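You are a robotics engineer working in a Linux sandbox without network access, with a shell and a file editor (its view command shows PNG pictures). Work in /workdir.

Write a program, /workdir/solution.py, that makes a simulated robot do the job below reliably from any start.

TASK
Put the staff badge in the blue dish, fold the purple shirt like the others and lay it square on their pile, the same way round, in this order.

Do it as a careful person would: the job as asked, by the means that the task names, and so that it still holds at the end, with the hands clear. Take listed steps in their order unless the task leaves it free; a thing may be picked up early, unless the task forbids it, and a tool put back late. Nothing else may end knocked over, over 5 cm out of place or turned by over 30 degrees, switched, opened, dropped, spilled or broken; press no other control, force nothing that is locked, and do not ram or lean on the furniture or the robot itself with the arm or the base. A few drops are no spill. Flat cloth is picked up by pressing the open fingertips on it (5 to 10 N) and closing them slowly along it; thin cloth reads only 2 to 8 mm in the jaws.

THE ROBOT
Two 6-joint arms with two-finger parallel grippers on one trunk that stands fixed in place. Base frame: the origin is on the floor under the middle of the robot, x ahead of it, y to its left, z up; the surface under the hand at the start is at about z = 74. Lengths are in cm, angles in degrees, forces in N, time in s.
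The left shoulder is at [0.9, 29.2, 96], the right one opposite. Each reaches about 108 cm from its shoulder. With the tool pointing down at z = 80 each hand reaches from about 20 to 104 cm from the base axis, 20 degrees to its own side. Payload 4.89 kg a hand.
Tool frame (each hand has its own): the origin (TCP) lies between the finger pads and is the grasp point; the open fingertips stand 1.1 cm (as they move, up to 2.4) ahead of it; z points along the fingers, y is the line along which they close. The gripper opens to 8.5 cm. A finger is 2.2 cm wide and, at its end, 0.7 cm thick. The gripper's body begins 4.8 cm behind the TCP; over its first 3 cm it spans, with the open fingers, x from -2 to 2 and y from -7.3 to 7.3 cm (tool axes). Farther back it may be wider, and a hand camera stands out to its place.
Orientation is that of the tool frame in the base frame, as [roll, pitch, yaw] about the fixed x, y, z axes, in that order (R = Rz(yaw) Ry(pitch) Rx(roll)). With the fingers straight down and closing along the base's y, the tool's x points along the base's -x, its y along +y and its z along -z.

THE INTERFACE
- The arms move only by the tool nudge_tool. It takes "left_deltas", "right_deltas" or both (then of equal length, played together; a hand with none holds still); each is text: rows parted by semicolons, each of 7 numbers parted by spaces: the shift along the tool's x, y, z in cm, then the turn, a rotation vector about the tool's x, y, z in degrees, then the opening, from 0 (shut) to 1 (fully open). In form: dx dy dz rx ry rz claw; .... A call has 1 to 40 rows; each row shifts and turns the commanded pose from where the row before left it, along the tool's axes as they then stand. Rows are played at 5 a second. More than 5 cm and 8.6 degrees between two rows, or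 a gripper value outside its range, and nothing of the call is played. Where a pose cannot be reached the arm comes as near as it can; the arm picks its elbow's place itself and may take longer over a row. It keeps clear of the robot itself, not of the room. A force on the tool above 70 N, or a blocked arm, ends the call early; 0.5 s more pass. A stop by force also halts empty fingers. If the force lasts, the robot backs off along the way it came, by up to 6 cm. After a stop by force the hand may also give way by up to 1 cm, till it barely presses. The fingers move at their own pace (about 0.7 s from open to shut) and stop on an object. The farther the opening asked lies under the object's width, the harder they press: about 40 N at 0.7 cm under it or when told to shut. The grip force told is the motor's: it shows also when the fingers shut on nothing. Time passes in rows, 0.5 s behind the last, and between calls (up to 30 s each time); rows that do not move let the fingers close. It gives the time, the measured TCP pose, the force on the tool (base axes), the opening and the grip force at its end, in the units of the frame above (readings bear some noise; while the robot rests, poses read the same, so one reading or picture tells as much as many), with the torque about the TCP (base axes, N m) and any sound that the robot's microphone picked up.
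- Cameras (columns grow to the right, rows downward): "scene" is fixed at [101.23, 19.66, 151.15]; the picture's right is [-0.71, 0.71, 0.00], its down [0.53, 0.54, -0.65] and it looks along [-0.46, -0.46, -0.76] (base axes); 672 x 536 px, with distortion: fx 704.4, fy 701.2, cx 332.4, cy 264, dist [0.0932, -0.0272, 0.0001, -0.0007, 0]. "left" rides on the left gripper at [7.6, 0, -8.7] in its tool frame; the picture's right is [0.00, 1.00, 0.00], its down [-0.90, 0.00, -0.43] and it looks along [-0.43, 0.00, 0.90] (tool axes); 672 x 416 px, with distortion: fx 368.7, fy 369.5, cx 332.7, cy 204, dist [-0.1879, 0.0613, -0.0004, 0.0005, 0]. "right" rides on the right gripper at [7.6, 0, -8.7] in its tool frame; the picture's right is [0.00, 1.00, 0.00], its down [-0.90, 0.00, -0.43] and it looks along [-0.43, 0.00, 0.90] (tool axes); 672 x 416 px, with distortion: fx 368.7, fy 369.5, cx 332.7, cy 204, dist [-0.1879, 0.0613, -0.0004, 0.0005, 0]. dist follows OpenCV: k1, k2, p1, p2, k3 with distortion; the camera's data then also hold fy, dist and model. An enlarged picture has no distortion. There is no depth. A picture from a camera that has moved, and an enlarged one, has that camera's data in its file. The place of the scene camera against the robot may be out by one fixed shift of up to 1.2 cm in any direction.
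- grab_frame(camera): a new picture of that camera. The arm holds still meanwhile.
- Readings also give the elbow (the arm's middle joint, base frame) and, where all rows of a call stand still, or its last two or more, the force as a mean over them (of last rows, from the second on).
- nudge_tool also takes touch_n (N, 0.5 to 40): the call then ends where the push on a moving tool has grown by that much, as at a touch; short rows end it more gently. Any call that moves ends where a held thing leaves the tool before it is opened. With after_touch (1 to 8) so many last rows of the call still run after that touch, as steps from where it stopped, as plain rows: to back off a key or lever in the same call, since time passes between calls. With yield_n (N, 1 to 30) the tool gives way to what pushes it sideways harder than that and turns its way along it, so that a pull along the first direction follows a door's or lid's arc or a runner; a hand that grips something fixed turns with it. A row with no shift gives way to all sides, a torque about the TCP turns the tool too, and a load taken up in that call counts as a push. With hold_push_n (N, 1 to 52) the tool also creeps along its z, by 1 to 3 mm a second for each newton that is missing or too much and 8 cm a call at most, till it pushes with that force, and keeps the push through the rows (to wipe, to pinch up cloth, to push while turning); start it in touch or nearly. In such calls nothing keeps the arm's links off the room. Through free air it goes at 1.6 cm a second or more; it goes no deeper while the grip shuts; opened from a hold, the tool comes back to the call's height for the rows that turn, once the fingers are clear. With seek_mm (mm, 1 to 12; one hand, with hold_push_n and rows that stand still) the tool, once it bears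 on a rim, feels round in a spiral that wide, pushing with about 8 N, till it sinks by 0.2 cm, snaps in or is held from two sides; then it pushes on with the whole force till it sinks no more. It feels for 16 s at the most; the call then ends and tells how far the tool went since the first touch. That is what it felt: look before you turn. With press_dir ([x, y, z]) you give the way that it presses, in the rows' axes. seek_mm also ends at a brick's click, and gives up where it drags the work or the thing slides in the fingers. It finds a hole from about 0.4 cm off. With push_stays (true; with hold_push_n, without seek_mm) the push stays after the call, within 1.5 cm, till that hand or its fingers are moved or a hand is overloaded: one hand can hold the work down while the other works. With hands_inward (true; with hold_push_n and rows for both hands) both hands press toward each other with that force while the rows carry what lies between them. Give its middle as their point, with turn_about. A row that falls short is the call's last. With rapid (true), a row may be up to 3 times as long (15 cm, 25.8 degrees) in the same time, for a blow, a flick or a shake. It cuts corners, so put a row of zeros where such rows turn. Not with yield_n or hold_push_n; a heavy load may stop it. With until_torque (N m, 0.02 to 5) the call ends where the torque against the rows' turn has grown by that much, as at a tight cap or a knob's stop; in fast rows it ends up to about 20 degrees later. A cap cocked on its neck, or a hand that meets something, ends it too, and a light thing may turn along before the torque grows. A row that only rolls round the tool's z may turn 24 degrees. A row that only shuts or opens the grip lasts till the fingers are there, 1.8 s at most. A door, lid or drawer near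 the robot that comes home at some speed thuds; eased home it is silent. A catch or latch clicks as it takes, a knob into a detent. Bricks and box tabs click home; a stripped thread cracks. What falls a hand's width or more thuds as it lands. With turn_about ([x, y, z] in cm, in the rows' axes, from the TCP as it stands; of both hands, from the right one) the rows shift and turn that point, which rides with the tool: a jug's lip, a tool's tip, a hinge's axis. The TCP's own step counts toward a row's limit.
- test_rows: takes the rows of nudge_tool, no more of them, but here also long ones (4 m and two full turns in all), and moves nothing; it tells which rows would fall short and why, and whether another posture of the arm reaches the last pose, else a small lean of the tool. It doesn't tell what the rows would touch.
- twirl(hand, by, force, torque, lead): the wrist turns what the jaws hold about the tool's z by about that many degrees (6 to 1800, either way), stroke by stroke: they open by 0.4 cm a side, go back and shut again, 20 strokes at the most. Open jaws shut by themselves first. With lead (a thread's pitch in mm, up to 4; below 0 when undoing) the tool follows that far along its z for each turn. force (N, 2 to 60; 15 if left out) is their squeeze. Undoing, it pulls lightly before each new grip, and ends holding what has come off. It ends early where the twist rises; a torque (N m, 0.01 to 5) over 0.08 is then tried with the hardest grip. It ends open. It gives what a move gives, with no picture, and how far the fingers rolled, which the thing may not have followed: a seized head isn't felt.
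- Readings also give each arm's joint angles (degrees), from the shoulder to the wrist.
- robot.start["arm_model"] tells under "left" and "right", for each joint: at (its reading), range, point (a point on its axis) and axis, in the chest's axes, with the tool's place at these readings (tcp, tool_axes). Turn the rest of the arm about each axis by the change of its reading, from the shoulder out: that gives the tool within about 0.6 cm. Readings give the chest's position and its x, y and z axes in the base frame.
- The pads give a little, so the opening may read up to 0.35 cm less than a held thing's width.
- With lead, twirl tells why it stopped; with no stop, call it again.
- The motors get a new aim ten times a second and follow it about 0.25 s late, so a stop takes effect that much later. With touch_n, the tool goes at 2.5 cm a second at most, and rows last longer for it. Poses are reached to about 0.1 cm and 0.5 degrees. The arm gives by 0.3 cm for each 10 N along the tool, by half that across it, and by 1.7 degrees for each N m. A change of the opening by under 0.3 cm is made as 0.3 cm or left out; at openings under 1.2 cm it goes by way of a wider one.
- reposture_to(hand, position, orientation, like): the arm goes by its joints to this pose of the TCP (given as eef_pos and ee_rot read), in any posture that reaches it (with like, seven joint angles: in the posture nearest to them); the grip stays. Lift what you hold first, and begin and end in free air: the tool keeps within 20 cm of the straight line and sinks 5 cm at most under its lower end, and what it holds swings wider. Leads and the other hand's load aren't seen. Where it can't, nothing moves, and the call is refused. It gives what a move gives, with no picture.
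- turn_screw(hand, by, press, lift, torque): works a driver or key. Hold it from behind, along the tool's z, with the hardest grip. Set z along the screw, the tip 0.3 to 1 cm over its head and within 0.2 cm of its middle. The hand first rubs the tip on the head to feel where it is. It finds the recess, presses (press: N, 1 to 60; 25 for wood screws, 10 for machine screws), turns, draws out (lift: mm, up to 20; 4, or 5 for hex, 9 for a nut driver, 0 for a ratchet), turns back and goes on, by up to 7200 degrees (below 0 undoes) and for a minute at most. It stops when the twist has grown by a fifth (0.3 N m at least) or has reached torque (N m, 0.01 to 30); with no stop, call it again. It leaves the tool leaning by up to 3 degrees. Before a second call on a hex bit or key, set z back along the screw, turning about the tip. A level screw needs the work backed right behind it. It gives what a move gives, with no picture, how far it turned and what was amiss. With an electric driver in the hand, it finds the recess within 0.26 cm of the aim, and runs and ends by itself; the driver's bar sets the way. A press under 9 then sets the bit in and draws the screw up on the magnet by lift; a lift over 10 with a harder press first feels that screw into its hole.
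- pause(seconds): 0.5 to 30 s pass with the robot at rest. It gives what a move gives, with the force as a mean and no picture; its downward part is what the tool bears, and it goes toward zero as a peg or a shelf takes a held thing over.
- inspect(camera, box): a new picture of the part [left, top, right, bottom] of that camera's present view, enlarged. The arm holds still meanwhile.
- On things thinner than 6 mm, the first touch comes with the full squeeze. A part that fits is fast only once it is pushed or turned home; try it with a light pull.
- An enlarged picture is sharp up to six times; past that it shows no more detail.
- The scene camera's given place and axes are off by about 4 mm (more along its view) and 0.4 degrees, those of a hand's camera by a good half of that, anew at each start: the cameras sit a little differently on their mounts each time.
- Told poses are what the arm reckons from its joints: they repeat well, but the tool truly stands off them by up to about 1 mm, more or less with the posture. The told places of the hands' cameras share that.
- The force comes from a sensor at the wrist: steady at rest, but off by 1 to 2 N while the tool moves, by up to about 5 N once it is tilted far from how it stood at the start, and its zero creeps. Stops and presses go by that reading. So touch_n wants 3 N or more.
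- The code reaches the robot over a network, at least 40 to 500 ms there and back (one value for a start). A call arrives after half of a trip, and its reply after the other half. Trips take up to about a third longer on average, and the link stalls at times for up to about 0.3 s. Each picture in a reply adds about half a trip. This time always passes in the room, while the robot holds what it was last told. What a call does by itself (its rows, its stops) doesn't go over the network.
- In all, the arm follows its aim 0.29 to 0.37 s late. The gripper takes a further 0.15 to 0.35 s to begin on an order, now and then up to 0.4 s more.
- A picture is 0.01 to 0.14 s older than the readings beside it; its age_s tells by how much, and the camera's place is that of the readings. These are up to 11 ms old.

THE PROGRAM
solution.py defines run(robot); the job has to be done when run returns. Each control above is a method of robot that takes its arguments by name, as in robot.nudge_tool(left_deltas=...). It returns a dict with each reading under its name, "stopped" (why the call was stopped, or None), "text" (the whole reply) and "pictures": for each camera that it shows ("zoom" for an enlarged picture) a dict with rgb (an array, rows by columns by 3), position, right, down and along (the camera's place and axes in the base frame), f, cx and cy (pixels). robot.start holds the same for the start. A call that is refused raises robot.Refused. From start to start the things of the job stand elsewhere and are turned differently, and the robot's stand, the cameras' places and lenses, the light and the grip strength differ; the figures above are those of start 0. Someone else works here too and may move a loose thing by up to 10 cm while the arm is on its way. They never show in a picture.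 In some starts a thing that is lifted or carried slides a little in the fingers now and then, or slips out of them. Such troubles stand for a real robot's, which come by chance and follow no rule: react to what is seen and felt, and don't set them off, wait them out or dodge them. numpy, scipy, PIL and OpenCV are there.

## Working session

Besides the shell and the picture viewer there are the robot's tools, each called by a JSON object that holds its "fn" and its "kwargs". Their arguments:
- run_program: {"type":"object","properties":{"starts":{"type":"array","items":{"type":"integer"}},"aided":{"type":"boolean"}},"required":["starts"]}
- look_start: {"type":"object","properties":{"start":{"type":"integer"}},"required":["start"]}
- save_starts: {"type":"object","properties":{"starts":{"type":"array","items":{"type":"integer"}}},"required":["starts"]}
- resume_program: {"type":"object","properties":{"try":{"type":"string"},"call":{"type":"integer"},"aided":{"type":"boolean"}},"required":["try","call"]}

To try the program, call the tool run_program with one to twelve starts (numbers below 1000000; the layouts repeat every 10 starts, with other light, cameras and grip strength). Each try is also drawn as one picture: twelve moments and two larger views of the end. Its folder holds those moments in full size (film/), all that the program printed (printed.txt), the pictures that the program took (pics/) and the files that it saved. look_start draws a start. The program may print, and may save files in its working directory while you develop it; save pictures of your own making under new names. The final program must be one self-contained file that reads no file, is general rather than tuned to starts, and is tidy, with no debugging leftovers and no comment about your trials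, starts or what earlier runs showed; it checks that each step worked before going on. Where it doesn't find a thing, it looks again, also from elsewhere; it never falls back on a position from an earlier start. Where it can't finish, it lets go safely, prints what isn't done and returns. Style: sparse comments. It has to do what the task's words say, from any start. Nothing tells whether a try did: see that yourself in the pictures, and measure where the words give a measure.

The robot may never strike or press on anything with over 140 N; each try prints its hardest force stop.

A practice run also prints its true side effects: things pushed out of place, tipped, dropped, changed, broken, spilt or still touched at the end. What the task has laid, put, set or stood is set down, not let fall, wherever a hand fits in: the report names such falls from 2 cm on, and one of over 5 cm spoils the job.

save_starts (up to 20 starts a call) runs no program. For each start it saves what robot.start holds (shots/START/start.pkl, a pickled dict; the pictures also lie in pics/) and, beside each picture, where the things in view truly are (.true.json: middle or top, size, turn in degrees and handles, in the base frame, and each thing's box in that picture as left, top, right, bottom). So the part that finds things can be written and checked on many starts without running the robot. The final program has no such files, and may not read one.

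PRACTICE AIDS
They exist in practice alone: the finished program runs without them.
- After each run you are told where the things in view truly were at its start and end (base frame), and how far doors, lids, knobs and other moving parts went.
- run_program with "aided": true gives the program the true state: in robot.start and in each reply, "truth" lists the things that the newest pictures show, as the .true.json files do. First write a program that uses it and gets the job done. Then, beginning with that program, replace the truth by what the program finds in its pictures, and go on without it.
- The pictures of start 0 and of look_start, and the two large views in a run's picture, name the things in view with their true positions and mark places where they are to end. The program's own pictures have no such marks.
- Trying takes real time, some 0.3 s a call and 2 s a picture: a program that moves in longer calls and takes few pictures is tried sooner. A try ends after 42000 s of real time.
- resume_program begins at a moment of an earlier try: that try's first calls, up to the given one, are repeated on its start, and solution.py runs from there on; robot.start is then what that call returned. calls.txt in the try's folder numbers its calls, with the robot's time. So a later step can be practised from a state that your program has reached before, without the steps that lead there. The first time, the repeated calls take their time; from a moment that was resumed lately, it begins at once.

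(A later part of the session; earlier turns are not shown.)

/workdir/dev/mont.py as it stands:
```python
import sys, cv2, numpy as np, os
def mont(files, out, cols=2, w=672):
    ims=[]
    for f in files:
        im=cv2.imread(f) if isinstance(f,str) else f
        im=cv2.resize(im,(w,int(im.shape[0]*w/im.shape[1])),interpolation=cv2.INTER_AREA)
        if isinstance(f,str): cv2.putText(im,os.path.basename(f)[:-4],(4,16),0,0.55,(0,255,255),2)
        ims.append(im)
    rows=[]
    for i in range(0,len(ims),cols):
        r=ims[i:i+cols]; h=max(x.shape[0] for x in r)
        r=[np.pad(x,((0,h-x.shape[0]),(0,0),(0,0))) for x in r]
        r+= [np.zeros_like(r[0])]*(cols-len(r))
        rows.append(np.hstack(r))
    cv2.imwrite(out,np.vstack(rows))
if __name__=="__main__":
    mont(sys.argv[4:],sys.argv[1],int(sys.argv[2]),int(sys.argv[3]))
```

```bash
cd /workdir/dev; cat job.py; cat hook.py x1.py
```

```text
def first(candidates, score):
    """The first candidate that scores above zero, or else the best."""
    return max(candidates, key=lambda c: min(score(c), 0))


def within(inner, outer, slack):
    """Whether one rectangle lies inside another."""
    for axis, size in ((outer.yaw, outer.long), (outer.yaw + 90, outer.short)):
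        a = math.radians(inner.yaw - axis)
        half = (inner.long * abs(math.cos(a)) + inner.short * abs(math.sin(a))) / 2
        if abs((inner.mid - outer.mid) @ along(axis)[:2]) + half > size / 2 + slack:
            return False
    return True


class Job(Rig):
    def note(self, *what):
        pass

    def clear(self, hand, *poses):
        return min(margin(hand, pose, self.wall) for pose in poses)

    def lookout(self, hand, shift=0.0):
        y = SIDE[hand] * 21 + shift
        return (*aim(vec(52, y, 136), vec(88, y, 74)), JAW)

    def overhead(self, hand, x, y, height=50):
        """A view down on a spot of the table, from as near above it as the arm allows."""
        views = (aim(vec(x - back, y, self.table + height), vec(x + 5, y, self.table)) for back in range(14, 42, 2))
        return (*first(views, lambda pose: self.clear(hand, pose) - 1), JAW)

    def survey(self):
        """Finds the pile, the table's limits and its height."""
        for shift in (0, 14, min(0, self.pos["right"][1] + 21) / 2):
            self.go({h: self.lookout(h, shift) for h in HANDS})
            pics = [self.look(h) for h in HANDS]
            piles, heaps = zip(*(find_garments(p, 74) for p in pics))
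            pile = piles[0] or piles[1]
            heap = heaps[0] if heaps[1] is None else heaps[1]
            if pile and heap is not None:
                break
        else:
            raise Trouble("the pile or the loose shirt is not in sight")
        self.pile_top = match_height(pics, pile.mid, 11, np.arange(68, 90, 0.25))[0]
        v, top = find_table(pics[0], self.pile_top - 3, heap)
        free = v.depth(top) * (np.hypot(v.x - 6, v.y - 42) < 86) * (v.y < pile.mid[1]) * (v.y > heap[1])
        spot = vec(*v.best(free), self.pile_top + 0.5)
        self.go({"left": tips(spot + 8 * UP, down())}, {"left": tips(spot, down())})
        if not self.go({"left": tips(spot - 12 * UP, down())}, step=0.4, touch_n=4):
            raise Trouble("the table was not felt")
        self.table = self.tip("left")[2] + 0.03 * self.force("left")[2]
        self.edge, end = table_limits(*find_table(pics[1], self.table, heap))
        self.wall = end - 0.3
        self.go({"left": (self.pos["left"] + 15 * UP,)},
                {"left": self.overhead("left", *pile.mid, 54)})
        pic = self.look("left")
        v = TopView(pic, self.pile_top - 0.5, around(pile.mid, 26))
        self.pile = v.box(v.blobs(v.cloth, 300)[0])
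        self.edge = (self.edge + 0.3 + table_limits(*find_table(pic, self.table, heap))[0]) / 2
        self.heap = heap
        self.note("survey", self.table, self.edge, self.wall, self.pile_top, self.pile, heap)
        return pics

    def bench(self):
        return (self.edge + 0.5, self.edge + 55), (self.wall, self.pile.mid[1] - self.pile.short / 2)

    def find_small_things(self, pics):
        """The badge and the dish; looks afresh, and from elsewhere, while one is missing."""
        badge = dish = None
        for shift in (None, 0, -8, 10):
            if shift is not None:
                self.go({"right": (self.pos["right"] + UP * max(0, self.table + 22 - self.pos["right"][2]),)},
                        {"right": self.lookout("right", max(shift, self.wall + 46))})
                pics = [self.look(c) for c in ("scene", "left", "right")]
            for pic in reversed(pics):
                badge = badge or find_badge(pic, self.table + 0.8, self.bench(), plain=bool(shift))
                dish = dish or find_dish(pic, self.table, self.bench())
            if badge and dish:
                return badge, dish
        raise Trouble("the badge or the dish is not in sight")

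    def over_dish(self, dish, lean):
        """The badge goes across the dish, the fingers leaning toward the wall to keep the wrist off it."""
        heading = (dish.yaw + 90) % 180 - 180
        at = vec(*dish.mid, self.table + 1.3)
        if lean > 0:
            options = [facing(heading, lean + more, 180) for more in (0, 4, 8, 12)]
        else:
            options = [facing(heading, more - lean) for more in (0, 4, 8)]
        return first((tips(at, r, 3.4) for r in options), lambda pose: self.clear("right", pose))

    def badge_grip(self, badge, dish):
        """A leaning grip that suits both the badge and the dish."""
        def pose(lean, heading):
            return tips(vec(*badge.mid, self.table + 0.95), facing(heading, abs(lean), 180 * (lean > 0)), 3.4)

        options = [(sign * lean, badge.yaw + half) for sign in (1, -1) for lean in (30, 36, 20) for half in (0, 180)]
        lean, heading = first(options, lambda o: min(
            self.clear("right", pose(*o), gaze(pose(*o)[1], vec(*badge.mid, self.table), 27)),
            1 + self.clear("right", self.over_dish(dish, o[0])) - 10 * abs(
                abs(self.over_dish(dish, o[0])[1][2, 2]) - math.cos(math.radians(o[0])))))
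        return pose(lean, heading), lean

    def close_look(self, finder, z, thing, pose):
        """Looks at a thing from near, and follows it if it has been moved."""
        for _ in range(3):
            view = gaze(pose(thing)[1], vec(*thing.mid, self.table), 27)
            if self.go({"right": view}):
                return None, None
            pic = self.look("right")
            seen = finder(pic, z, around(thing.mid, 17))
            if seen is None or np.linalg.norm(seen.mid - thing.mid) < 3:
                return seen, pic
            thing = seen
        return None, None

    def take_badge(self, badge, dish):
        self.go({"right": (*gaze(self.badge_grip(badge, dish)[0][1], vec(*badge.mid, self.table), 27), 6.5)})
        badge, _ = self.close_look(lambda *a: find_badge(*a) or find_badge(*a, plain=True), self.table + 0.9, badge,
                                   lambda b: self.badge_grip(b, dish)[0])
        if badge is None:
            return None
        (p, r, _), lean = self.badge_grip(badge, dish)
        self.note("badge", badge, lean)
        self.go({"right": (p + 8 * UP, r, 5.8 if within(badge, dish, 3) else 6.5)}, {"right": (p + 2.5 * UP,)})
        if self.go({"right": (p,)}, step=0.5, touch_n=7) and self.pos["right"][2] > p[2] + 1.2:
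            return None
        self.go({"right": (None, None, 0.8)})
        return lean if 1.2 < self.width("right") < 4.2 else None

    def put_badge(self, dish, lean):
        """Gives the dish once the badge has been let go in it."""
        def held():
            return self.pos["right"] + self.rot["right"][:, 2] * reach(3.4)

        r = self.over_dish(dish, lean)[1]
        lane = vec(min(held()[0], self.edge + 10), (held()[1] + dish.mid[1]) / 2, self.table + 10)
        if self.go({"right": (self.pos["right"] + 5 * UP,), "step": 2.5}, {"right": tips(lane, r, 3.4)[:2]}):
            return None
        seen, pic = self.close_look(find_dish, self.table, dish, lambda d: self.over_dish(d, lean))
        if seen is None and self.width("right") > 1.2:
            seen = next(filter(None, (find_dish(self.look(c), self.table, self.bench()) for c in ("left", "scene"))), None)
            seen = dish if seen is None or np.linalg.norm(seen.mid - dish.mid) < 2.5 else seen
        if self.width("right") < 1.2:
            return None
        p, r, _ = self.over_dish(seen, lean)
        carried = pic and find_badge(pic, held()[2], around(held(), 7), plain=True)
        self.note("dish", seen, carried, held())
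        if carried:
            way = along(seen.yaw + 90)
            p = p - way * np.clip((vec(*carried.mid, 0) - held()) @ way, -1.5, 1.5)
        if self.go({"right": (p + 7 * UP, r)}, {"right": (p + 2.4 * UP,)}):
            return None
        self.go({"right": (p - UP,)}, step=0.4, touch_n=4)
        self.go({"right": (None, None, self.width("right") + 1.2)})
        self.go({"right": (self.pos["right"] + 4 * UP,), "step": 2}, {"right": (*gaze(r, vec(*seen.mid, self.table), 27), JAW)})
        return seen

    def stow_badge(self, pics):
        for _ in range(6):
            badge, self.dish = self.find_small_things(pics)
            lean = self.take_badge(badge, self.dish)
            dish = self.put_badge(self.dish, lean) if lean else None
            pics = []
            if dish:
                pic = self.look("right")
                self.dish = find_dish(pic, self.table, around(dish.mid, 17)) or dish
                badge = find_badge(pic, self.table + 1.3, around(dish.mid, 17), plain=True)
                self.note("placed", badge, self.dish)
                if badge and within(badge, self.dish, -0.2):
                    return
            else:
                self.go({"right": (None, None, 6.5)})
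        raise Trouble("the badge is not in the dish")

    def holding(self, *hands):
        return all(self.width(h) > 0.06 for h in hands)

    def pinch(self, grips, opening=4.5, lift=0.0):
        """Presses open fingertips on cloth and shuts them; grips maps a hand to a spot and an orientation."""
        low = {h: tips(vec(*spot, self.table + 0.3 + lift), r, opening) for h, (spot, r) in grips.items()}
        self.go({h: (p + 12 * UP, r, w) for h, (p, r, w) in low.items()}, {h: (p + 3 * UP,) for h, (p, _, _) in low.items()})
        self.go(low, step=0.5, touch_n=11)
        self.go({h: (self.pos[h] + 0.15 * UP, None, 0.0) for h in grips})
        return self.holding(*grips)

    def pick_shirt(self):
        self.go({"right": (self.pos["right"] + vec(0, 6, 6),)},
                {"right": self.overhead("right", self.heap[0] - 3, max(self.heap[1] + 8, self.wall + 26))})
        v = TopView(self.look("right"), self.table + 1.5, self.bench())
        blob = v.blobs(v.opened(v.cloth, 0.5), 150)[0]
        spots = find_lobe(v, blob)
        spot = spots[0] + 1.3 * unit(spots[0] - v.points(blob).mean(0))
        self.note("lobes", spots, spot)
        self.go({"left": self.watch("left", 30)})
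        return self.pinch({"right": (spot, down())})

    def hang_axis(self, holder):
        return vec(66, SIDE[holder] * 10 + 3)

    def watch(self, hand, bearing):
        r = facing(-SIDE[hand] * bearing, 60)
        eye = vec(*self.hang_axis(OTHER[hand]), self.table + 43) - 38 * along(-SIDE[hand] * bearing)
        return eye - r @ CAM_AT, r, JAW

    def hang(self, hand):
        """Lifts the shirt clear and gives the points that hang lowest."""
        other, axis = OTHER[hand], self.hang_axis(hand)
        stopped = self.go({hand: (self.pos[hand] + vec(-5, 0, 35), facing(-SIDE[hand] * 20, 30)), other: self.watch(other, 80)},
                          {hand: tips(vec(*axis, self.table + 96), facing(-SIDE[hand] * 20, 90))}, {"rows": 3})
        if stopped or not self.holding(hand):
            return []
        pics = [self.look(other)]
        self.go({other: self.watch(other, 30)})
        ends = hanging_tips(pics + [self.look(other)], axis)
        self.note("tips", ends)
        return ends

    def catch(self, hand, tip, heading):
        """Takes a hanging end in the air."""
        r = facing(heading, 60)
        p = tip + 4.2 * UP + 0.7 * along(heading)
        self.go({hand: (p - 11 * r[:, 2], r, JAW)})
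        pic = self.look(hand)
        across = along(heading + 90)
        seen = [pic["position"] + d * ((tip - pic["position"]) @ along(heading)) / (d @ along(heading))
                for d in outline_tips(pic, tip[:2])]
        off = min((s - tip for s in seen), key=np.linalg.norm, default=0 * tip)
        self.note("catch", tip, heading, off)
        if np.linalg.norm(off) < 4:
            p = p + across * (off @ across)
        self.go({hand: (p - 6 * r[:, 2],)}, {hand: (p,)}, step=3)
        self.go({hand: (p + 0.4 * r[:, 2], None, 0.0)}, {"rows": 4})
        return self.holding(hand)

    def pair(self, x, z, half, rots, y=None, **leg):
        """A leg for both hands, their fingertips side by side; z counts from the table."""
        y = self.lane if y is None else y
        return {**{h: tips(vec(x, y + SIDE[h] * half, self.table + z), rots[h]) for h in HANDS}, **leg}

    def leaning(self, lean, spots, roll=0.0):
        """Both hands leaned ahead, each turned aside as far as the given places need."""
        def score(hand, r):
            return self.clear(hand, *(tips(vec(x, self.lane + SIDE[hand] * half, self.table + z), r) for x, z, half in spots))

        return {h: first((facing(heading, lean, -SIDE[h] * roll) for heading in (0, -10, -20, 10, -30, -40, 20)),
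                         lambda r: score(h, r)) for h in HANDS}

    def take_cuffs(self):
        if not self.pick_shirt():
            return False
        ends = self.hang("right")
        lobes = [p for p in ends[1:] if p[2] < ends[0][2] + 15]
        if not lobes:
            return False
        cuff = max(lobes, key=lambda p: np.linalg.norm((p - ends[0])[:2]))
        bearing = math.degrees(math.atan2(*(cuff - ends[0])[1::-1]))
        return self.catch("left", cuff, np.clip(bearing - 72, -75, 0))

    def choose_lane(self):
        pile = self.pile.mid[1] - self.pile.short / 2
        a = math.radians(self.dish.yaw)
        dish = self.dish.mid[1] + (self.dish.long * abs(math.sin(a)) + self.dish.short * abs(math.cos(a))) / 2
        self.lane = pile - np.clip((pile - dish) / 2, 24.5, 28.5)

    def lay_hem(self):
        """From the cuffs: lays the hem over the front edge and drops the rest behind it."""
        e = self.edge
        rots = self.leaning(55, [(e - 8, 44, 36), (e + 20, 40, 36), (e + 12, 60, 37)])
        if self.go(self.pair(e + 12, 60, 31, rots)):
            return False
        self.go(self.pair(e + 12, 60, 38, rots), step=0.4, touch_n=3.5)
        half = (self.tip("left")[1] - self.tip("right")[1]) / 2 - 0.8
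        self.note("span", 2 * half)
        if not self.holding(*HANDS):
            return False
        self.go(self.pair(e - 4, 58, half, rots), self.pair(e - 8, 56, half, rots, step=2), self.pair(e - 8, 44, half, rots, step=3))
        self.note("hem down")
        low = self.leaning(45, [(e + 31, 7, 21), (e + 30, 24, half - 3)])
        self.go(self.pair(e + 8, 44, half, rots), self.pair(e + 20, 39, half, rots), self.pair(e + 30, 24, half - 3, low),
                self.pair(e + 31, 7, 21, low))
        done = self.holding(*HANDS)
        self.go({h: (self.pos[h] + 0.5 * UP, None, 5.0) for h in HANDS}, {h: (self.pos[h] + 2 * UP,) for h in HANDS} | {"rows": 3},
                {h: (self.pos[h] + vec(-6, 0, 16),) for h in HANDS})
        return done

    def front_views(self, half):
        """Top views of the front edge, each hand looking at its own side of the shirt."""
        poses = {}
        for h in HANDS:
            target = vec(self.edge, self.lane + SIDE[h] * (half - 8), self.table)
            poses[h] = (*aim(target + vec(-24, SIDE[h] * 4, 26), target, -SIDE[h] * LEFT), JAW)
        self.go(poses)
        return {h: TopView(self.look(h), self.table, ((self.edge - 16, self.edge + 14), (self.lane - 40, self.lane + 40)), 5)
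                for h in HANDS}

    def overhang(self, v, hand, inset):
        """Where to take cloth that hangs over the edge: the y of a spot inside its corner, and how much hangs there."""
        lips = v.blobs(v.opened(v.cloth & (v.x < self.edge - 0.8), 0.3), 3)
        if not lips:
            return None
        y = SIDE[hand] * ((SIDE[hand] * v.y[lips[0]]).max() - inset)
        return y, self.edge - np.median(np.where(lips[0], v.x, self.edge)[:, abs(v.y[0] - y) < 1.2].min(0)) - 0.8

    def edge_grasp(self, lips):
        """Slides one finger under the hanging cloth and lifts it as the jaws shut."""
        legs = [{}, {}, {"step": 2.5}, {"rows": 4}, {"rows": 4}]
        for h, (y, hang) in lips.items():
            def poses(r):
                normal = r[:, 1] * np.sign(r[2, 1])
                x = self.edge - 0.6 - 1.1 * abs(r[0, 0])
                under = vec(x, y, self.table - min(hang + 1.3, JAW * normal[2] - 1.5)) + normal * JAW / 2
                shut = vec(x - max(0.2, hang - 3.6), y, self.table + 0.4)
                half = vec((under[0] + shut[0]) / 2, y, shut[2])
                return (tips(under + vec(-4, 0, 9), r, JAW), tips(under - vec(4, 0, 0), r, JAW), tips(under, r, JAW),
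                        tips(half, r, JAW / 2), tips(shut, r))

            options = (facing(heading, lean, -SIDE[h] * 90) for lean in (70, 65, 60, 55) for heading in (0, -10, -20))
            for leg, pose in zip(legs, first(map(poses, options), lambda path: self.clear(h, *path))):
                leg[h] = pose
        self.go(*legs[:3])
        self.note("under")
        self.go(*legs[3:], {"rows": 3})
        self.note("edge grasp")
        return self.holding(*lips)

    def take_hem(self):
        views = self.front_views(23)
        lips = {h: self.overhang(views[h], h, 3.0) for h in HANDS}
        self.note("hem", lips)
        return all(lips.values()) and self.edge_grasp(lips)

    def lay_face_down(self):
        """From the hem: lays the shoulders over the front edge, chest down."""
        e = self.edge
        self.half = half = (self.tip("left")[1] - self.tip("right")[1]) / 2
        rots = self.leaning(60, [(e - 7, 52, half), (e + 4, 68, half), (e + 31, 24, half), (e + 24, 46, half)], 90)
        self.go({h: (self.pos[h] + vec(1, 0, 8),) for h in HANDS}, self.pair(e + 10, 30, half, rots), self.pair(e + 4, 67, half, rots))
        self.note("hem hang")
        self.go(self.pair(e - 7, 66, half, rots, step=2.5), self.pair(e - 7, 52, half, rots, step=3))
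        self.note("collar down")
        self.go(self.pair(e + 10, 52, half, rots), self.pair(e + 23, 46, half, rots), self.pair(e + 30, 28, half, rots))
        self.note("collar laid")
        return self.holding(*HANDS)


import os, re, time, pickle
T0 = time.time()
np.set_printoptions(precision=1, suppress=True, linewidth=200)
def fmt(v):
    if isinstance(v, (float, np.floating)): return "%.1f" % v
    if isinstance(v, dict): return "{" + ", ".join("%s:%s" % (k, fmt(x)) for k, x in v.items()) + "}"
    if isinstance(v, (list, tuple, np.ndarray)): return "(" + " ".join(fmt(x) for x in v) + ")"
    return str(v)
NUM = re.findall(r"start(\d+)", os.getcwd())
NUM = int(NUM[-1]) if NUM else -1
KEEP = ("table", "edge", "wall", "pile_top", "pile", "heap", "dish", "lane", "half")
class Dev(Job):
    calls = 0
    def note(self, *what):
        s = " | ".join("%s %s w%.2f F%s" % (h[0], fmt(self.tip(h)), self.width(h), fmt(self.force(h))) for h in HANDS)
        print("#%d t%.0f r%.0f" % (self.calls, self.last["t"], time.time() - T0), " ".join(fmt(w) for w in what), "||", s, flush=True)
        if what[0] in self.snap:
            self.look("scene"); self.shirt()
    snap = ()
    def shirt(self):
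        for t in self.truth:
            if t["name"] == "purple work shirt":
                print("    true own", fmt(t["own_corners"]), "neck", fmt(t["neck"]), "top", t["top_z"], flush=True)
                return t
    def look(self, camera):
        self.calls += 1
        r = self.robot.grab_frame(camera=camera)
        self.truth = r.get("truth", [])
        pic = dict(r["pictures"][camera], on_hand=camera != "scene")
        return {**pic, **{k: vec(*pic[k]) for k in ("position", "right", "down", "along")}}
    def go(self, *legs, step=4.5, spin=8.0, **options):
        path = self.plan(legs, step, spin)
        self.calls += math.ceil(max(map(len, path.values())) / 40)
        for h, poses in path.items():
            m = [margin(h, p, getattr(self, "wall", -58.5)) for p in poses]
            if min(m) < -0.7:
                i = int(np.argmin(m)); q, sp, rt = posture(h, *poses[i][:2])
                print("    WARN #%d" % self.calls, h, "row %d/%d m %.1f" % (i, len(m), m[i]), fmt(poses[i][0]), fmt(q), "spare %.1f right %.1f" % (sp, rt))
        out = Job.go(self, *legs, step=step, spin=spin, **options)
        if out and "as was asked" not in out: print("    STOP #%d" % self.calls, out[:110])
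        elif not out:
            for h, poses in path.items():
                if np.linalg.norm(poses[-1][0] - self.pos[h]) > 0.9: print("    SHORT #%d" % self.calls, h, fmt(poses[-1][0]), fmt(self.pos[h]))
        return out
    def save(self):
        pickle.dump({k: (tuple(getattr(self, k)) if k in ("pile", "dish") else getattr(self, k)) for k in KEEP if hasattr(self, k)}, open("/workdir/tmp/state_%d.pkl" % NUM, "wb"))
    def load(self):
        for k, v in pickle.load(open("/workdir/tmp/state_%d.pkl" % NUM, "rb")).items():
            setattr(self, k, Box(*v) if k in ("pile", "dish") else v)
    def top_views(self):
        e = self.edge
        self.go({h: self.overhead(h, e + 14, self.lane + SIDE[h] * 15, 52) for h in HANDS})
        pics = {h: self.look(h) for h in HANDS}
        self.shirt()
        return pics


def run(robot):
    j = Dev(robot)
    j.snap = ("tips", "span", "hem down", "hem", "under", "edge grasp", "hem hang", "collar down", "collar laid")
    j.stow_badge(j.survey())
    j.choose_lane(); j.save()
    if not (j.take_cuffs() and j.lay_hem() and j.take_hem() and j.lay_face_down()):
        j.note("failed"); return
    j.save()
    e, half = j.edge, j.half
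    rots = dict(j.rot)
    low = j.leaning(50, [(e + 4, 2, half)], 90)
    j.go(j.pair(e + 29, 24, half, rots), j.pair(e + 18, 16, half, low), j.pair(e + 5, 4, half, low), j.pair(e + 3, 2, half, low), step=3.5)
    j.note("hem laid")
    j.go({h: (j.pos[h] - 0.4 * j.rot[h][:, 2], None, 2.5) for h in HANDS}, {h: (j.pos[h] - 1.5 * j.rot[h][:, 2],) for h in HANDS} | {"rows": 3},
         {h: (j.pos[h] - 6 * j.rot[h][:, 2],) for h in HANDS})
    j.top_views()
    j.note("end")
```

```bash
cd /workdir/runs; ls; for s in 0 1 3 8; do echo "== $s"; cat 011_start$s/printed.txt | cut -c1-260; ls 011_start$s/pics | grep png | tr '\n' ' '; done
```

```text
002_start1
003_start0
004_start0
005_start0
005_start1
005_start10
005_start5
007_start0
007_start1
007_start10
007_start11
007_start15
007_start20
007_start21
007_start25
007_start30
007_start31
007_start35
007_start5
008_start11
009_start20
010_start0
010_start1
010_start2
010_start3
010_start4
010_start5
010_start6
010_start7
010_start8
010_start9
011_start0
011_start1
011_start3
011_start8
== 0
#7 t13 r38 survey 74.1 60.0 -58.0 77.2 ((79.1 29.0) 35.5 28.5 0.0 0.9) (84.3 -19.3) || l (71.4 28.8 117.7) w8.51 F(0.7 0.0 0.2) | r (60.3 -21.0 126.9) w8.51 F(0.6 -0.2 -0.2)
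#10 t18 r55 badge ((69.7 -3.5) 5.8 3.4 -46.8 1.0) 30 || l (71.4 28.7 117.7) w8.51 F(0.4 0.2 0.0) | r (63.7 3.5 87.2) w6.64 F(0.0 -1.2 -0.1)
#18 t29 r94 dish ((75.0 -46.7) 12.3 9.0 -20.3 1.0) None (78.0 -38.9 86.7) || l (71.4 28.7 117.7) w8.51 F(0.7 0.7 0.8) | r (78.0 -38.9 86.7) w3.39 F(-0.8 0.6 -0.7)
#23 t37 r119 placed ((74.8 -46.9) 5.5 3.4 69.8 1.0) ((75.3 -47.4) 11.9 9.1 -20.6 1.0) || l (71.4 28.8 117.7) w8.51 F(1.0 0.7 0.1) | r (78.2 -38.3 87.8) w8.51 F(-1.5 0.1 -1.0)
#25 t40 r128 lobes ((78.8 -10.5)) (78.1 -9.4) || l (71.4 28.7 117.7) w8.51 F(0.7 0.4 -0.2) | r (74.0 -11.3 113.8) w8.51 F(-0.3 1.3 0.3)
#33 t58 r725 tips ((66.8 -16.2 100.7)) || l (43.7 5.9 118.8) w8.51 F(2.3 -0.1 0.1) | r (66.1 -7.3 169.9) w0.36 F(2.6 -2.8 -1.9)
    true own ((66.4 -15.9 100.9) (73.4 -4.1 122.2) (65.6 -6.8 166.9) (74.2 -5.5 109.8)) neck (61.2 -1.6 142.5) top 172.8
#34 t58 r733 failed || l (43.7 5.9 118.8) w8.51 F(2.3 -0.1 0.1) | r (66.1 -7.3 169.9) w0.36 F(2.6 -2.8 -1.9)
000_left.png 000_right.png 000_scene.png 002_left.png 003_right.png 009_left.png 013_right.png 020_right.png 021_left.png 022_scene.png 028_right.png 031_right.png 039_left.png 041_left.png 042_scene.png == 1
#7 t12 r38 survey 74.0 60.1 -58.8 76.8 ((79.5 28.9) 36.0 28.7 0.0 0.9) (84.7 -19.8) || l (71.3 28.4 117.3) w8.51 F(-0.5 0.2 -0.1) | r (60.4 -21.0 126.9) w8.51 F(0.5 -0.8 0.1)
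Traceback (most recent call last):
  File "solution.py", line 794, in run
    j.stow_badge(j.survey())
    ~~~~~~~~~~~~^^^^^^^^^^^^
  File "solution.py", line 561, in stow_badge
    raise Trouble("the badge is not in the dish")
<run_path>.Trouble: the badge is not in the dish
000_left.png 000_right.png 000_scene.png 002_left.png 003_right.png 009_left.png 013_right.png 015_right.png 018_right.png 021_scene.png 022_left.png 023_right.png 027_right.png 031_scene.png 032_left.png 033_right.png 037_right.png 041_scene.png 042_left.png 043_right.png 047_right.png 051_scene.png 052_left.png 053_right.png 057_right.png 061_scene.png 062_left.png 063_right.png 067_right.png == 3
    WARN #1 right row 0/10 m -11.5 (54.8 -55.7 107.9) (-31.1 0.0 99.5 99.9 89.8 -31.0) spare 28.9 right -62.0
#7 t13 r39 survey 74.0 64.9 -73.3 77.2 ((83.9 14.3) 35.2 28.5 0.0 0.9) (89.8 -34.5) || l (74.4 14.4 117.7) w8.47 F(-0.4 0.0 -1.2) | r (60.4 -21.0 126.8) w8.51 F(0.5 0.7 -0.2)
#10 t19 r57 badge ((76.6 -11.9) 5.8 3.5 -5.9 1.0) 30 || l (74.4 14.3 117.6) w8.47 F(0.3 -0.1 0.0) | r (68.2 -10.7 87.1) w6.59 F(-1.6 2.6 1.7)
#21 t39 r121 badge ((85.3 -12.9) 5.8 3.5 -6.3 1.0) 30 || l (74.4 14.3 117.6) w8.47 F(0.6 0.4 -0.3) | r (76.9 -11.6 87.2) w6.55 F(-0.4 2.4 2.4)
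#27 t49 r160 dish ((90.2 -55.2) 12.0 7.2 2.0 0.8) None (90.4 -45.7 86.6) || l (74.4 14.3 117.6) w8.47 F(-0.3 -0.5 -0.2) | r (90.4 -45.7 86.6) w3.40 F(0.0 0.7 -0.1)
#32 t56 r236 placed ((89.9 -55.3) 5.6 3.5 -88.4 1.0) ((90.2 -54.2) 12.0 9.1 2.0 1.0) || l (74.4 14.4 117.6) w8.47 F(0.2 0.8 0.1) | r (89.8 -46.0 87.7) w8.47 F(-1.4 0.6 -0.5)
#34 t60 r248 lobes ((84.2 -25.5)) (83.5 -24.4) || l (74.4 14.3 117.6) w8.47 F(-0.7 -0.2 -0.4) | r (79.6 -26.6 113.7) w8.47 F(-0.9 0.4 -0.2)
#42 t77 r780 tips ((63.2 -14.5 100.6) (74.1 -4.1 107.3)) || l (43.7 5.9 118.6) w8.47 F(-0.1 -0.9 -0.1) | r (66.0 -7.0 169.8) w0.47 F(-3.5 5.6 4.7)
    true own ((62.6 -15.2 100.4) (70.6 -0.2 122.1) (65.4 -6.7 166.3) (73.5 -2.1 109.6)) neck (59.7 -2.9 142.6) top 172.5
#45 t79 r844 catch (74.1 -4.1 107.3) -28.4 (-0.3 -0.5 0.5) || l (67.2 -0.5 116.3) w8.47 F(-0.6 -0.9 -0.4) | r (66.0 -7.0 169.9) w0.47 F(-4.1 5.9 4.7)
#49 t89 r1094 span 64.1 || l (76.8 8.2 134.0) w0.25 F(-0.5 -4.9 -0.6) | r (76.8 -57.5 133.9) w0.47 F(-2.8 8.0 2.7)
    true own ((78.9 -4.9 87.4) (76.5 -48.8 87.6) (74.8 -56.5 131.2) (74.4 8.2 133.8)) neck (72.6 -25.6 128.3) top 138.8
#51 t92 r1162 hem down || l (56.8 7.5 118.0) w0.25 F(0.0 -3.6 0.2) | r (56.8 -56.6 118.1) w0.47 F(-3.3 6.9 3.8)
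    true own ((58.5 -4.9 70.7) (56.6 -49.1 71.3) (54.8 -55.6 115.3) (54.4 7.5 117.8)) neck (51.8 -25.5 111.4) top 122.4
#57 t103 r1347 hem {left:(-7.9 1.8), right:(-25.7 1.2)} || l (48.8 -9.7 91.3) w8.28 F(0.0 -0.9 0.9) | r (48.8 -39.6 91.3) w8.47 F(-1.6 2.9 2.3)
    true own ((62.9 -5.0 73.4) (66.2 -51.2 74.7) (92.3 -46.9 75.9) (96.1 -3.1 78.2)) neck (88.8 -25.5 74.6) top 82.0
#59 t107 r1355 under || l (65.6 -7.9 74.8) w8.28 F(-1.4 -1.3 0.5) | r (65.8 -25.7 75.5) w8.47 F(-3.5 4.7 5.1)
    true own ((62.9 -5.0 73.4) (66.2 -51.2 74.7) (92.3 -46.9 75.9) (96.1 -3.1 78.2)) neck (88.8 -25.5 74.6) top 82.0
#61 t110 r1413 edge grasp || l (64.2 -7.9 74.5) w0.29 F(-1.3 -1.5 0.7) | r (64.2 -25.8 74.4) w0.25 F(-2.2 4.7 5.8)
    true own ((62.2 -5.6 73.9) (66.2 -51.2 74.7) (92.3 -46.8 75.9) (96.0 -3.1 78.2)) neck (88.8 -25.5 74.6) top 82.0
#63 t114 r1513 hem hang || l (68.6 -15.9 140.9) w0.29 F(-0.7 -1.4 0.1) | r (68.8 -33.8 141.0) w0.25 F(-3.1 3.7 3.6)
    true own ((66.6 -13.3 141.2) (64.5 -41.7 118.6) (75.0 -31.6 76.4) (73.0 -10.5 85.4)) neck (72.5 -28.6 74.5) top 142.2
#65 t117 r1562 collar down || l (57.9 -15.7 126.0) w0.29 F(-0.9 -0.8 0.1) | r (57.9 -33.7 126.0) w0.25 F(-3.1 4.5 3.9)
    true own ((55.9 -13.2 126.3) (54.7 -41.6 103.5) (65.6 -33.2 61.2) (63.9 -11.2 72.7)) neck (62.5 -28.9 59.5) top 127.3
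#67 t122 r1637 collar laid || l (94.9 -15.7 102.2) w0.29 F(-1.2 -1.2 -0.1) | r (94.9 -33.5 102.1) w0.25 F(-1.9 4.4 3.5)
    true own ((92.8 -13.2 102.4) (89.8 -42.2 80.5) (67.7 -35.3 61.6) (64.6 -11.4 73.7)) neck (61.3 -28.5 58.9) top 103.5
#69 t126 r1728 hem laid || l (68.0 -15.8 75.9) w0.29 F(0.0 -0.5 1.1) | r (68.0 -33.7 76.0) w0.25 F(-1.9 3.2 3.8)
    true own ((64.2 -12.7 75.9) (85.2 -42.0 75.8) (67.9 -35.9 57.7) (64.2 -10.9 71.7)) neck (63.0 -28.0 54.4) top 80.7
#73 t131 r1797 end || l (63.1 -9.8 116.8) w8.51 F(0.4 -0.3 0.6) | r (71.6 -39.7 115.5) w8.51 F(1.0 -0.3 -0.9)
000_left.png 000_right.png 000_scene.png 002_left.png 003_right.png 009_left.png 013_right.png 021_scene.png 022_left.png 023_right.png 027_right.png 034_right.png 041_right.png 044_right.png 052_left.png 054_left.png 055_scene.png 057_left.png 064_scene.png 066_scene.png 071_left.png 072_right.png 073_scene.png 075_scene.png 077_scene.png 079_scene.png 081_scene.png 083_scene.png 088_left.png 089_right.png == 8
    WARN #1 right row 0/9 m -4.7 (45.0 -48.5 111.8) (-29.5 -16.8 107.9 91.6 89.8 -29.5) spare 33.5 right -55.2
#7 t16 r47 survey 74.0 59.9 -69.0 77.2 ((79.1 18.5) 35.2 28.7 1.7 0.9) (84.7 -29.7) || l (71.8 18.8 117.5) w8.53 F(0.0 1.2 -0.3) | r (60.4 -21.1 126.9) w8.53 F(1.2 0.0 -0.2)
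#10 t24 r71 badge ((68.6 -11.6) 6.0 3.5 -20.1 1.0) 30 || l (71.8 18.8 117.5) w8.53 F(-0.5 0.4 0.1) | r (59.9 -8.7 87.2) w6.45 F(1.2 -1.4 -1.7)
#16 t37 r112 dish ((79.9 -59.2) 12.3 9.3 -28.9 0.8) None (84.0 -52.0 86.6) || l (71.7 18.8 117.5) w8.53 F(0.2 1.6 -0.6) | r (84.0 -52.0 86.6) w3.41 F(-0.2 -0.1 1.2)
#21 t45 r142 placed ((79.9 -59.3) 5.8 3.5 62.2 1.0) ((79.9 -59.2) 12.3 9.4 -29.1 1.0) || l (71.7 18.9 117.5) w8.53 F(0.1 0.6 -0.8) | r (84.2 -51.3 87.7) w8.53 F(-0.8 -0.1 0.9)
#23 t49 r154 lobes ((79.0 -20.7)) (78.3 -19.6) || l (71.8 18.8 117.5) w8.53 F(-0.1 0.1 0.9) | r (74.5 -21.7 113.7) w8.53 F(-0.1 -0.2 0.1)
#31 t69 r793 tips ((64.7 -16.6 100.6) (75.4 -9.4 106.9)) || l (43.7 5.8 118.7) w8.53 F(2.7 -0.2 2.0) | r (66.4 -7.3 170.0) w0.44 F(2.1 -4.2 -5.9)
    true own ((64.0 -16.1 100.1) (73.5 -3.6 121.5) (66.4 -6.7 166.7) (74.8 -4.8 109.3)) neck (61.3 -2.7 142.0) top 172.6
#34 t73 r920 catch (75.4 -9.4 106.9) -37.8 (0.6 0.8 -0.7) || l (69.0 -4.5 116.1) w8.53 F(2.5 0.1 1.2) | r (66.4 -7.3 170.0) w0.44 F(2.0 -4.5 -6.4)
#38 t83 r1206 span 61.4 || l (71.8 7.5 133.8) w0.83 F(1.8 -8.1 0.0) | r (72.1 -55.5 134.0) w0.44 F(1.1 4.9 -2.6)
    true own ((74.8 10.8 121.7) (69.9 -4.9 138.5) (71.0 -54.0 131.2) (72.6 8.3 134.4)) neck (66.5 -25.3 130.3) top 139.3
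#40 t86 r1340 hem down || l (52.0 6.6 118.1) w0.81 F(1.6 -4.1 1.1) | r (51.9 -54.7 118.1) w0.44 F(1.6 1.3 -2.3)
    true own ((55.1 9.6 105.9) (49.9 -5.3 122.2) (50.8 -53.3 115.2) (52.8 7.3 118.6)) neck (46.7 -25.2 113.2) top 123.6
#46 t98 r1629 hem {left:None, right:None} || l (43.9 -8.9 91.4) w8.53 F(0.1 0.4 1.1) | r (44.5 -39.0 91.8) w8.53 F(1.6 -2.1 -2.3)
    true own ((95.6 4.9 75.2) (86.9 -7.0 79.2) (85.9 -50.4 75.8) (94.8 3.0 77.4)) neck (83.2 -25.9 74.2) top 82.1
#47 t98 r1631 failed || l (43.9 -8.9 91.4) w8.53 F(0.1 0.4 1.1) | r (44.5 -39.0 91.8) w8.53 F(1.6 -2.1 -2.3)
000_left.png 000_right.png 000_scene.png 002_left.png 003_right.png 009_left.png 013_right.png 021_right.png 027_right.png 030_right.png 038_left.png 040_left.png 041_scene.png 043_left.png 050_scene.png 052_scene.png 058_left.png 059_right.png 060_scene.png 
```

```bash
cd /workdir/dev; R=../runs; python3 mont.py ../tmp/m.png 3 560 $R/011_start1/pics/013_right.png $R/011_start1/pics/015_right.png $R/011_start1/pics/018_right.png $R/011_start1/pics/023_right.png $R/011_start1/pics/027_right.png $R/011_start1/pics/021_scene.png; python3 mont.py ../tmp/m2.png 3 560 $R/011_start0/pics/039_left.png $R/011_start0/pics/041_left.png $R/011_start0/pics/042_scene.png $R/011_start3/pics/052_left.png $R/011_start3/pics/054_left.png $R/011_start3/pics/057_left.png $R/011_start8/pics/038_left.png $R/011_start8/pics/040_left.png $R/011_start8/pics/043_left.png
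```

```text
(no output)
```

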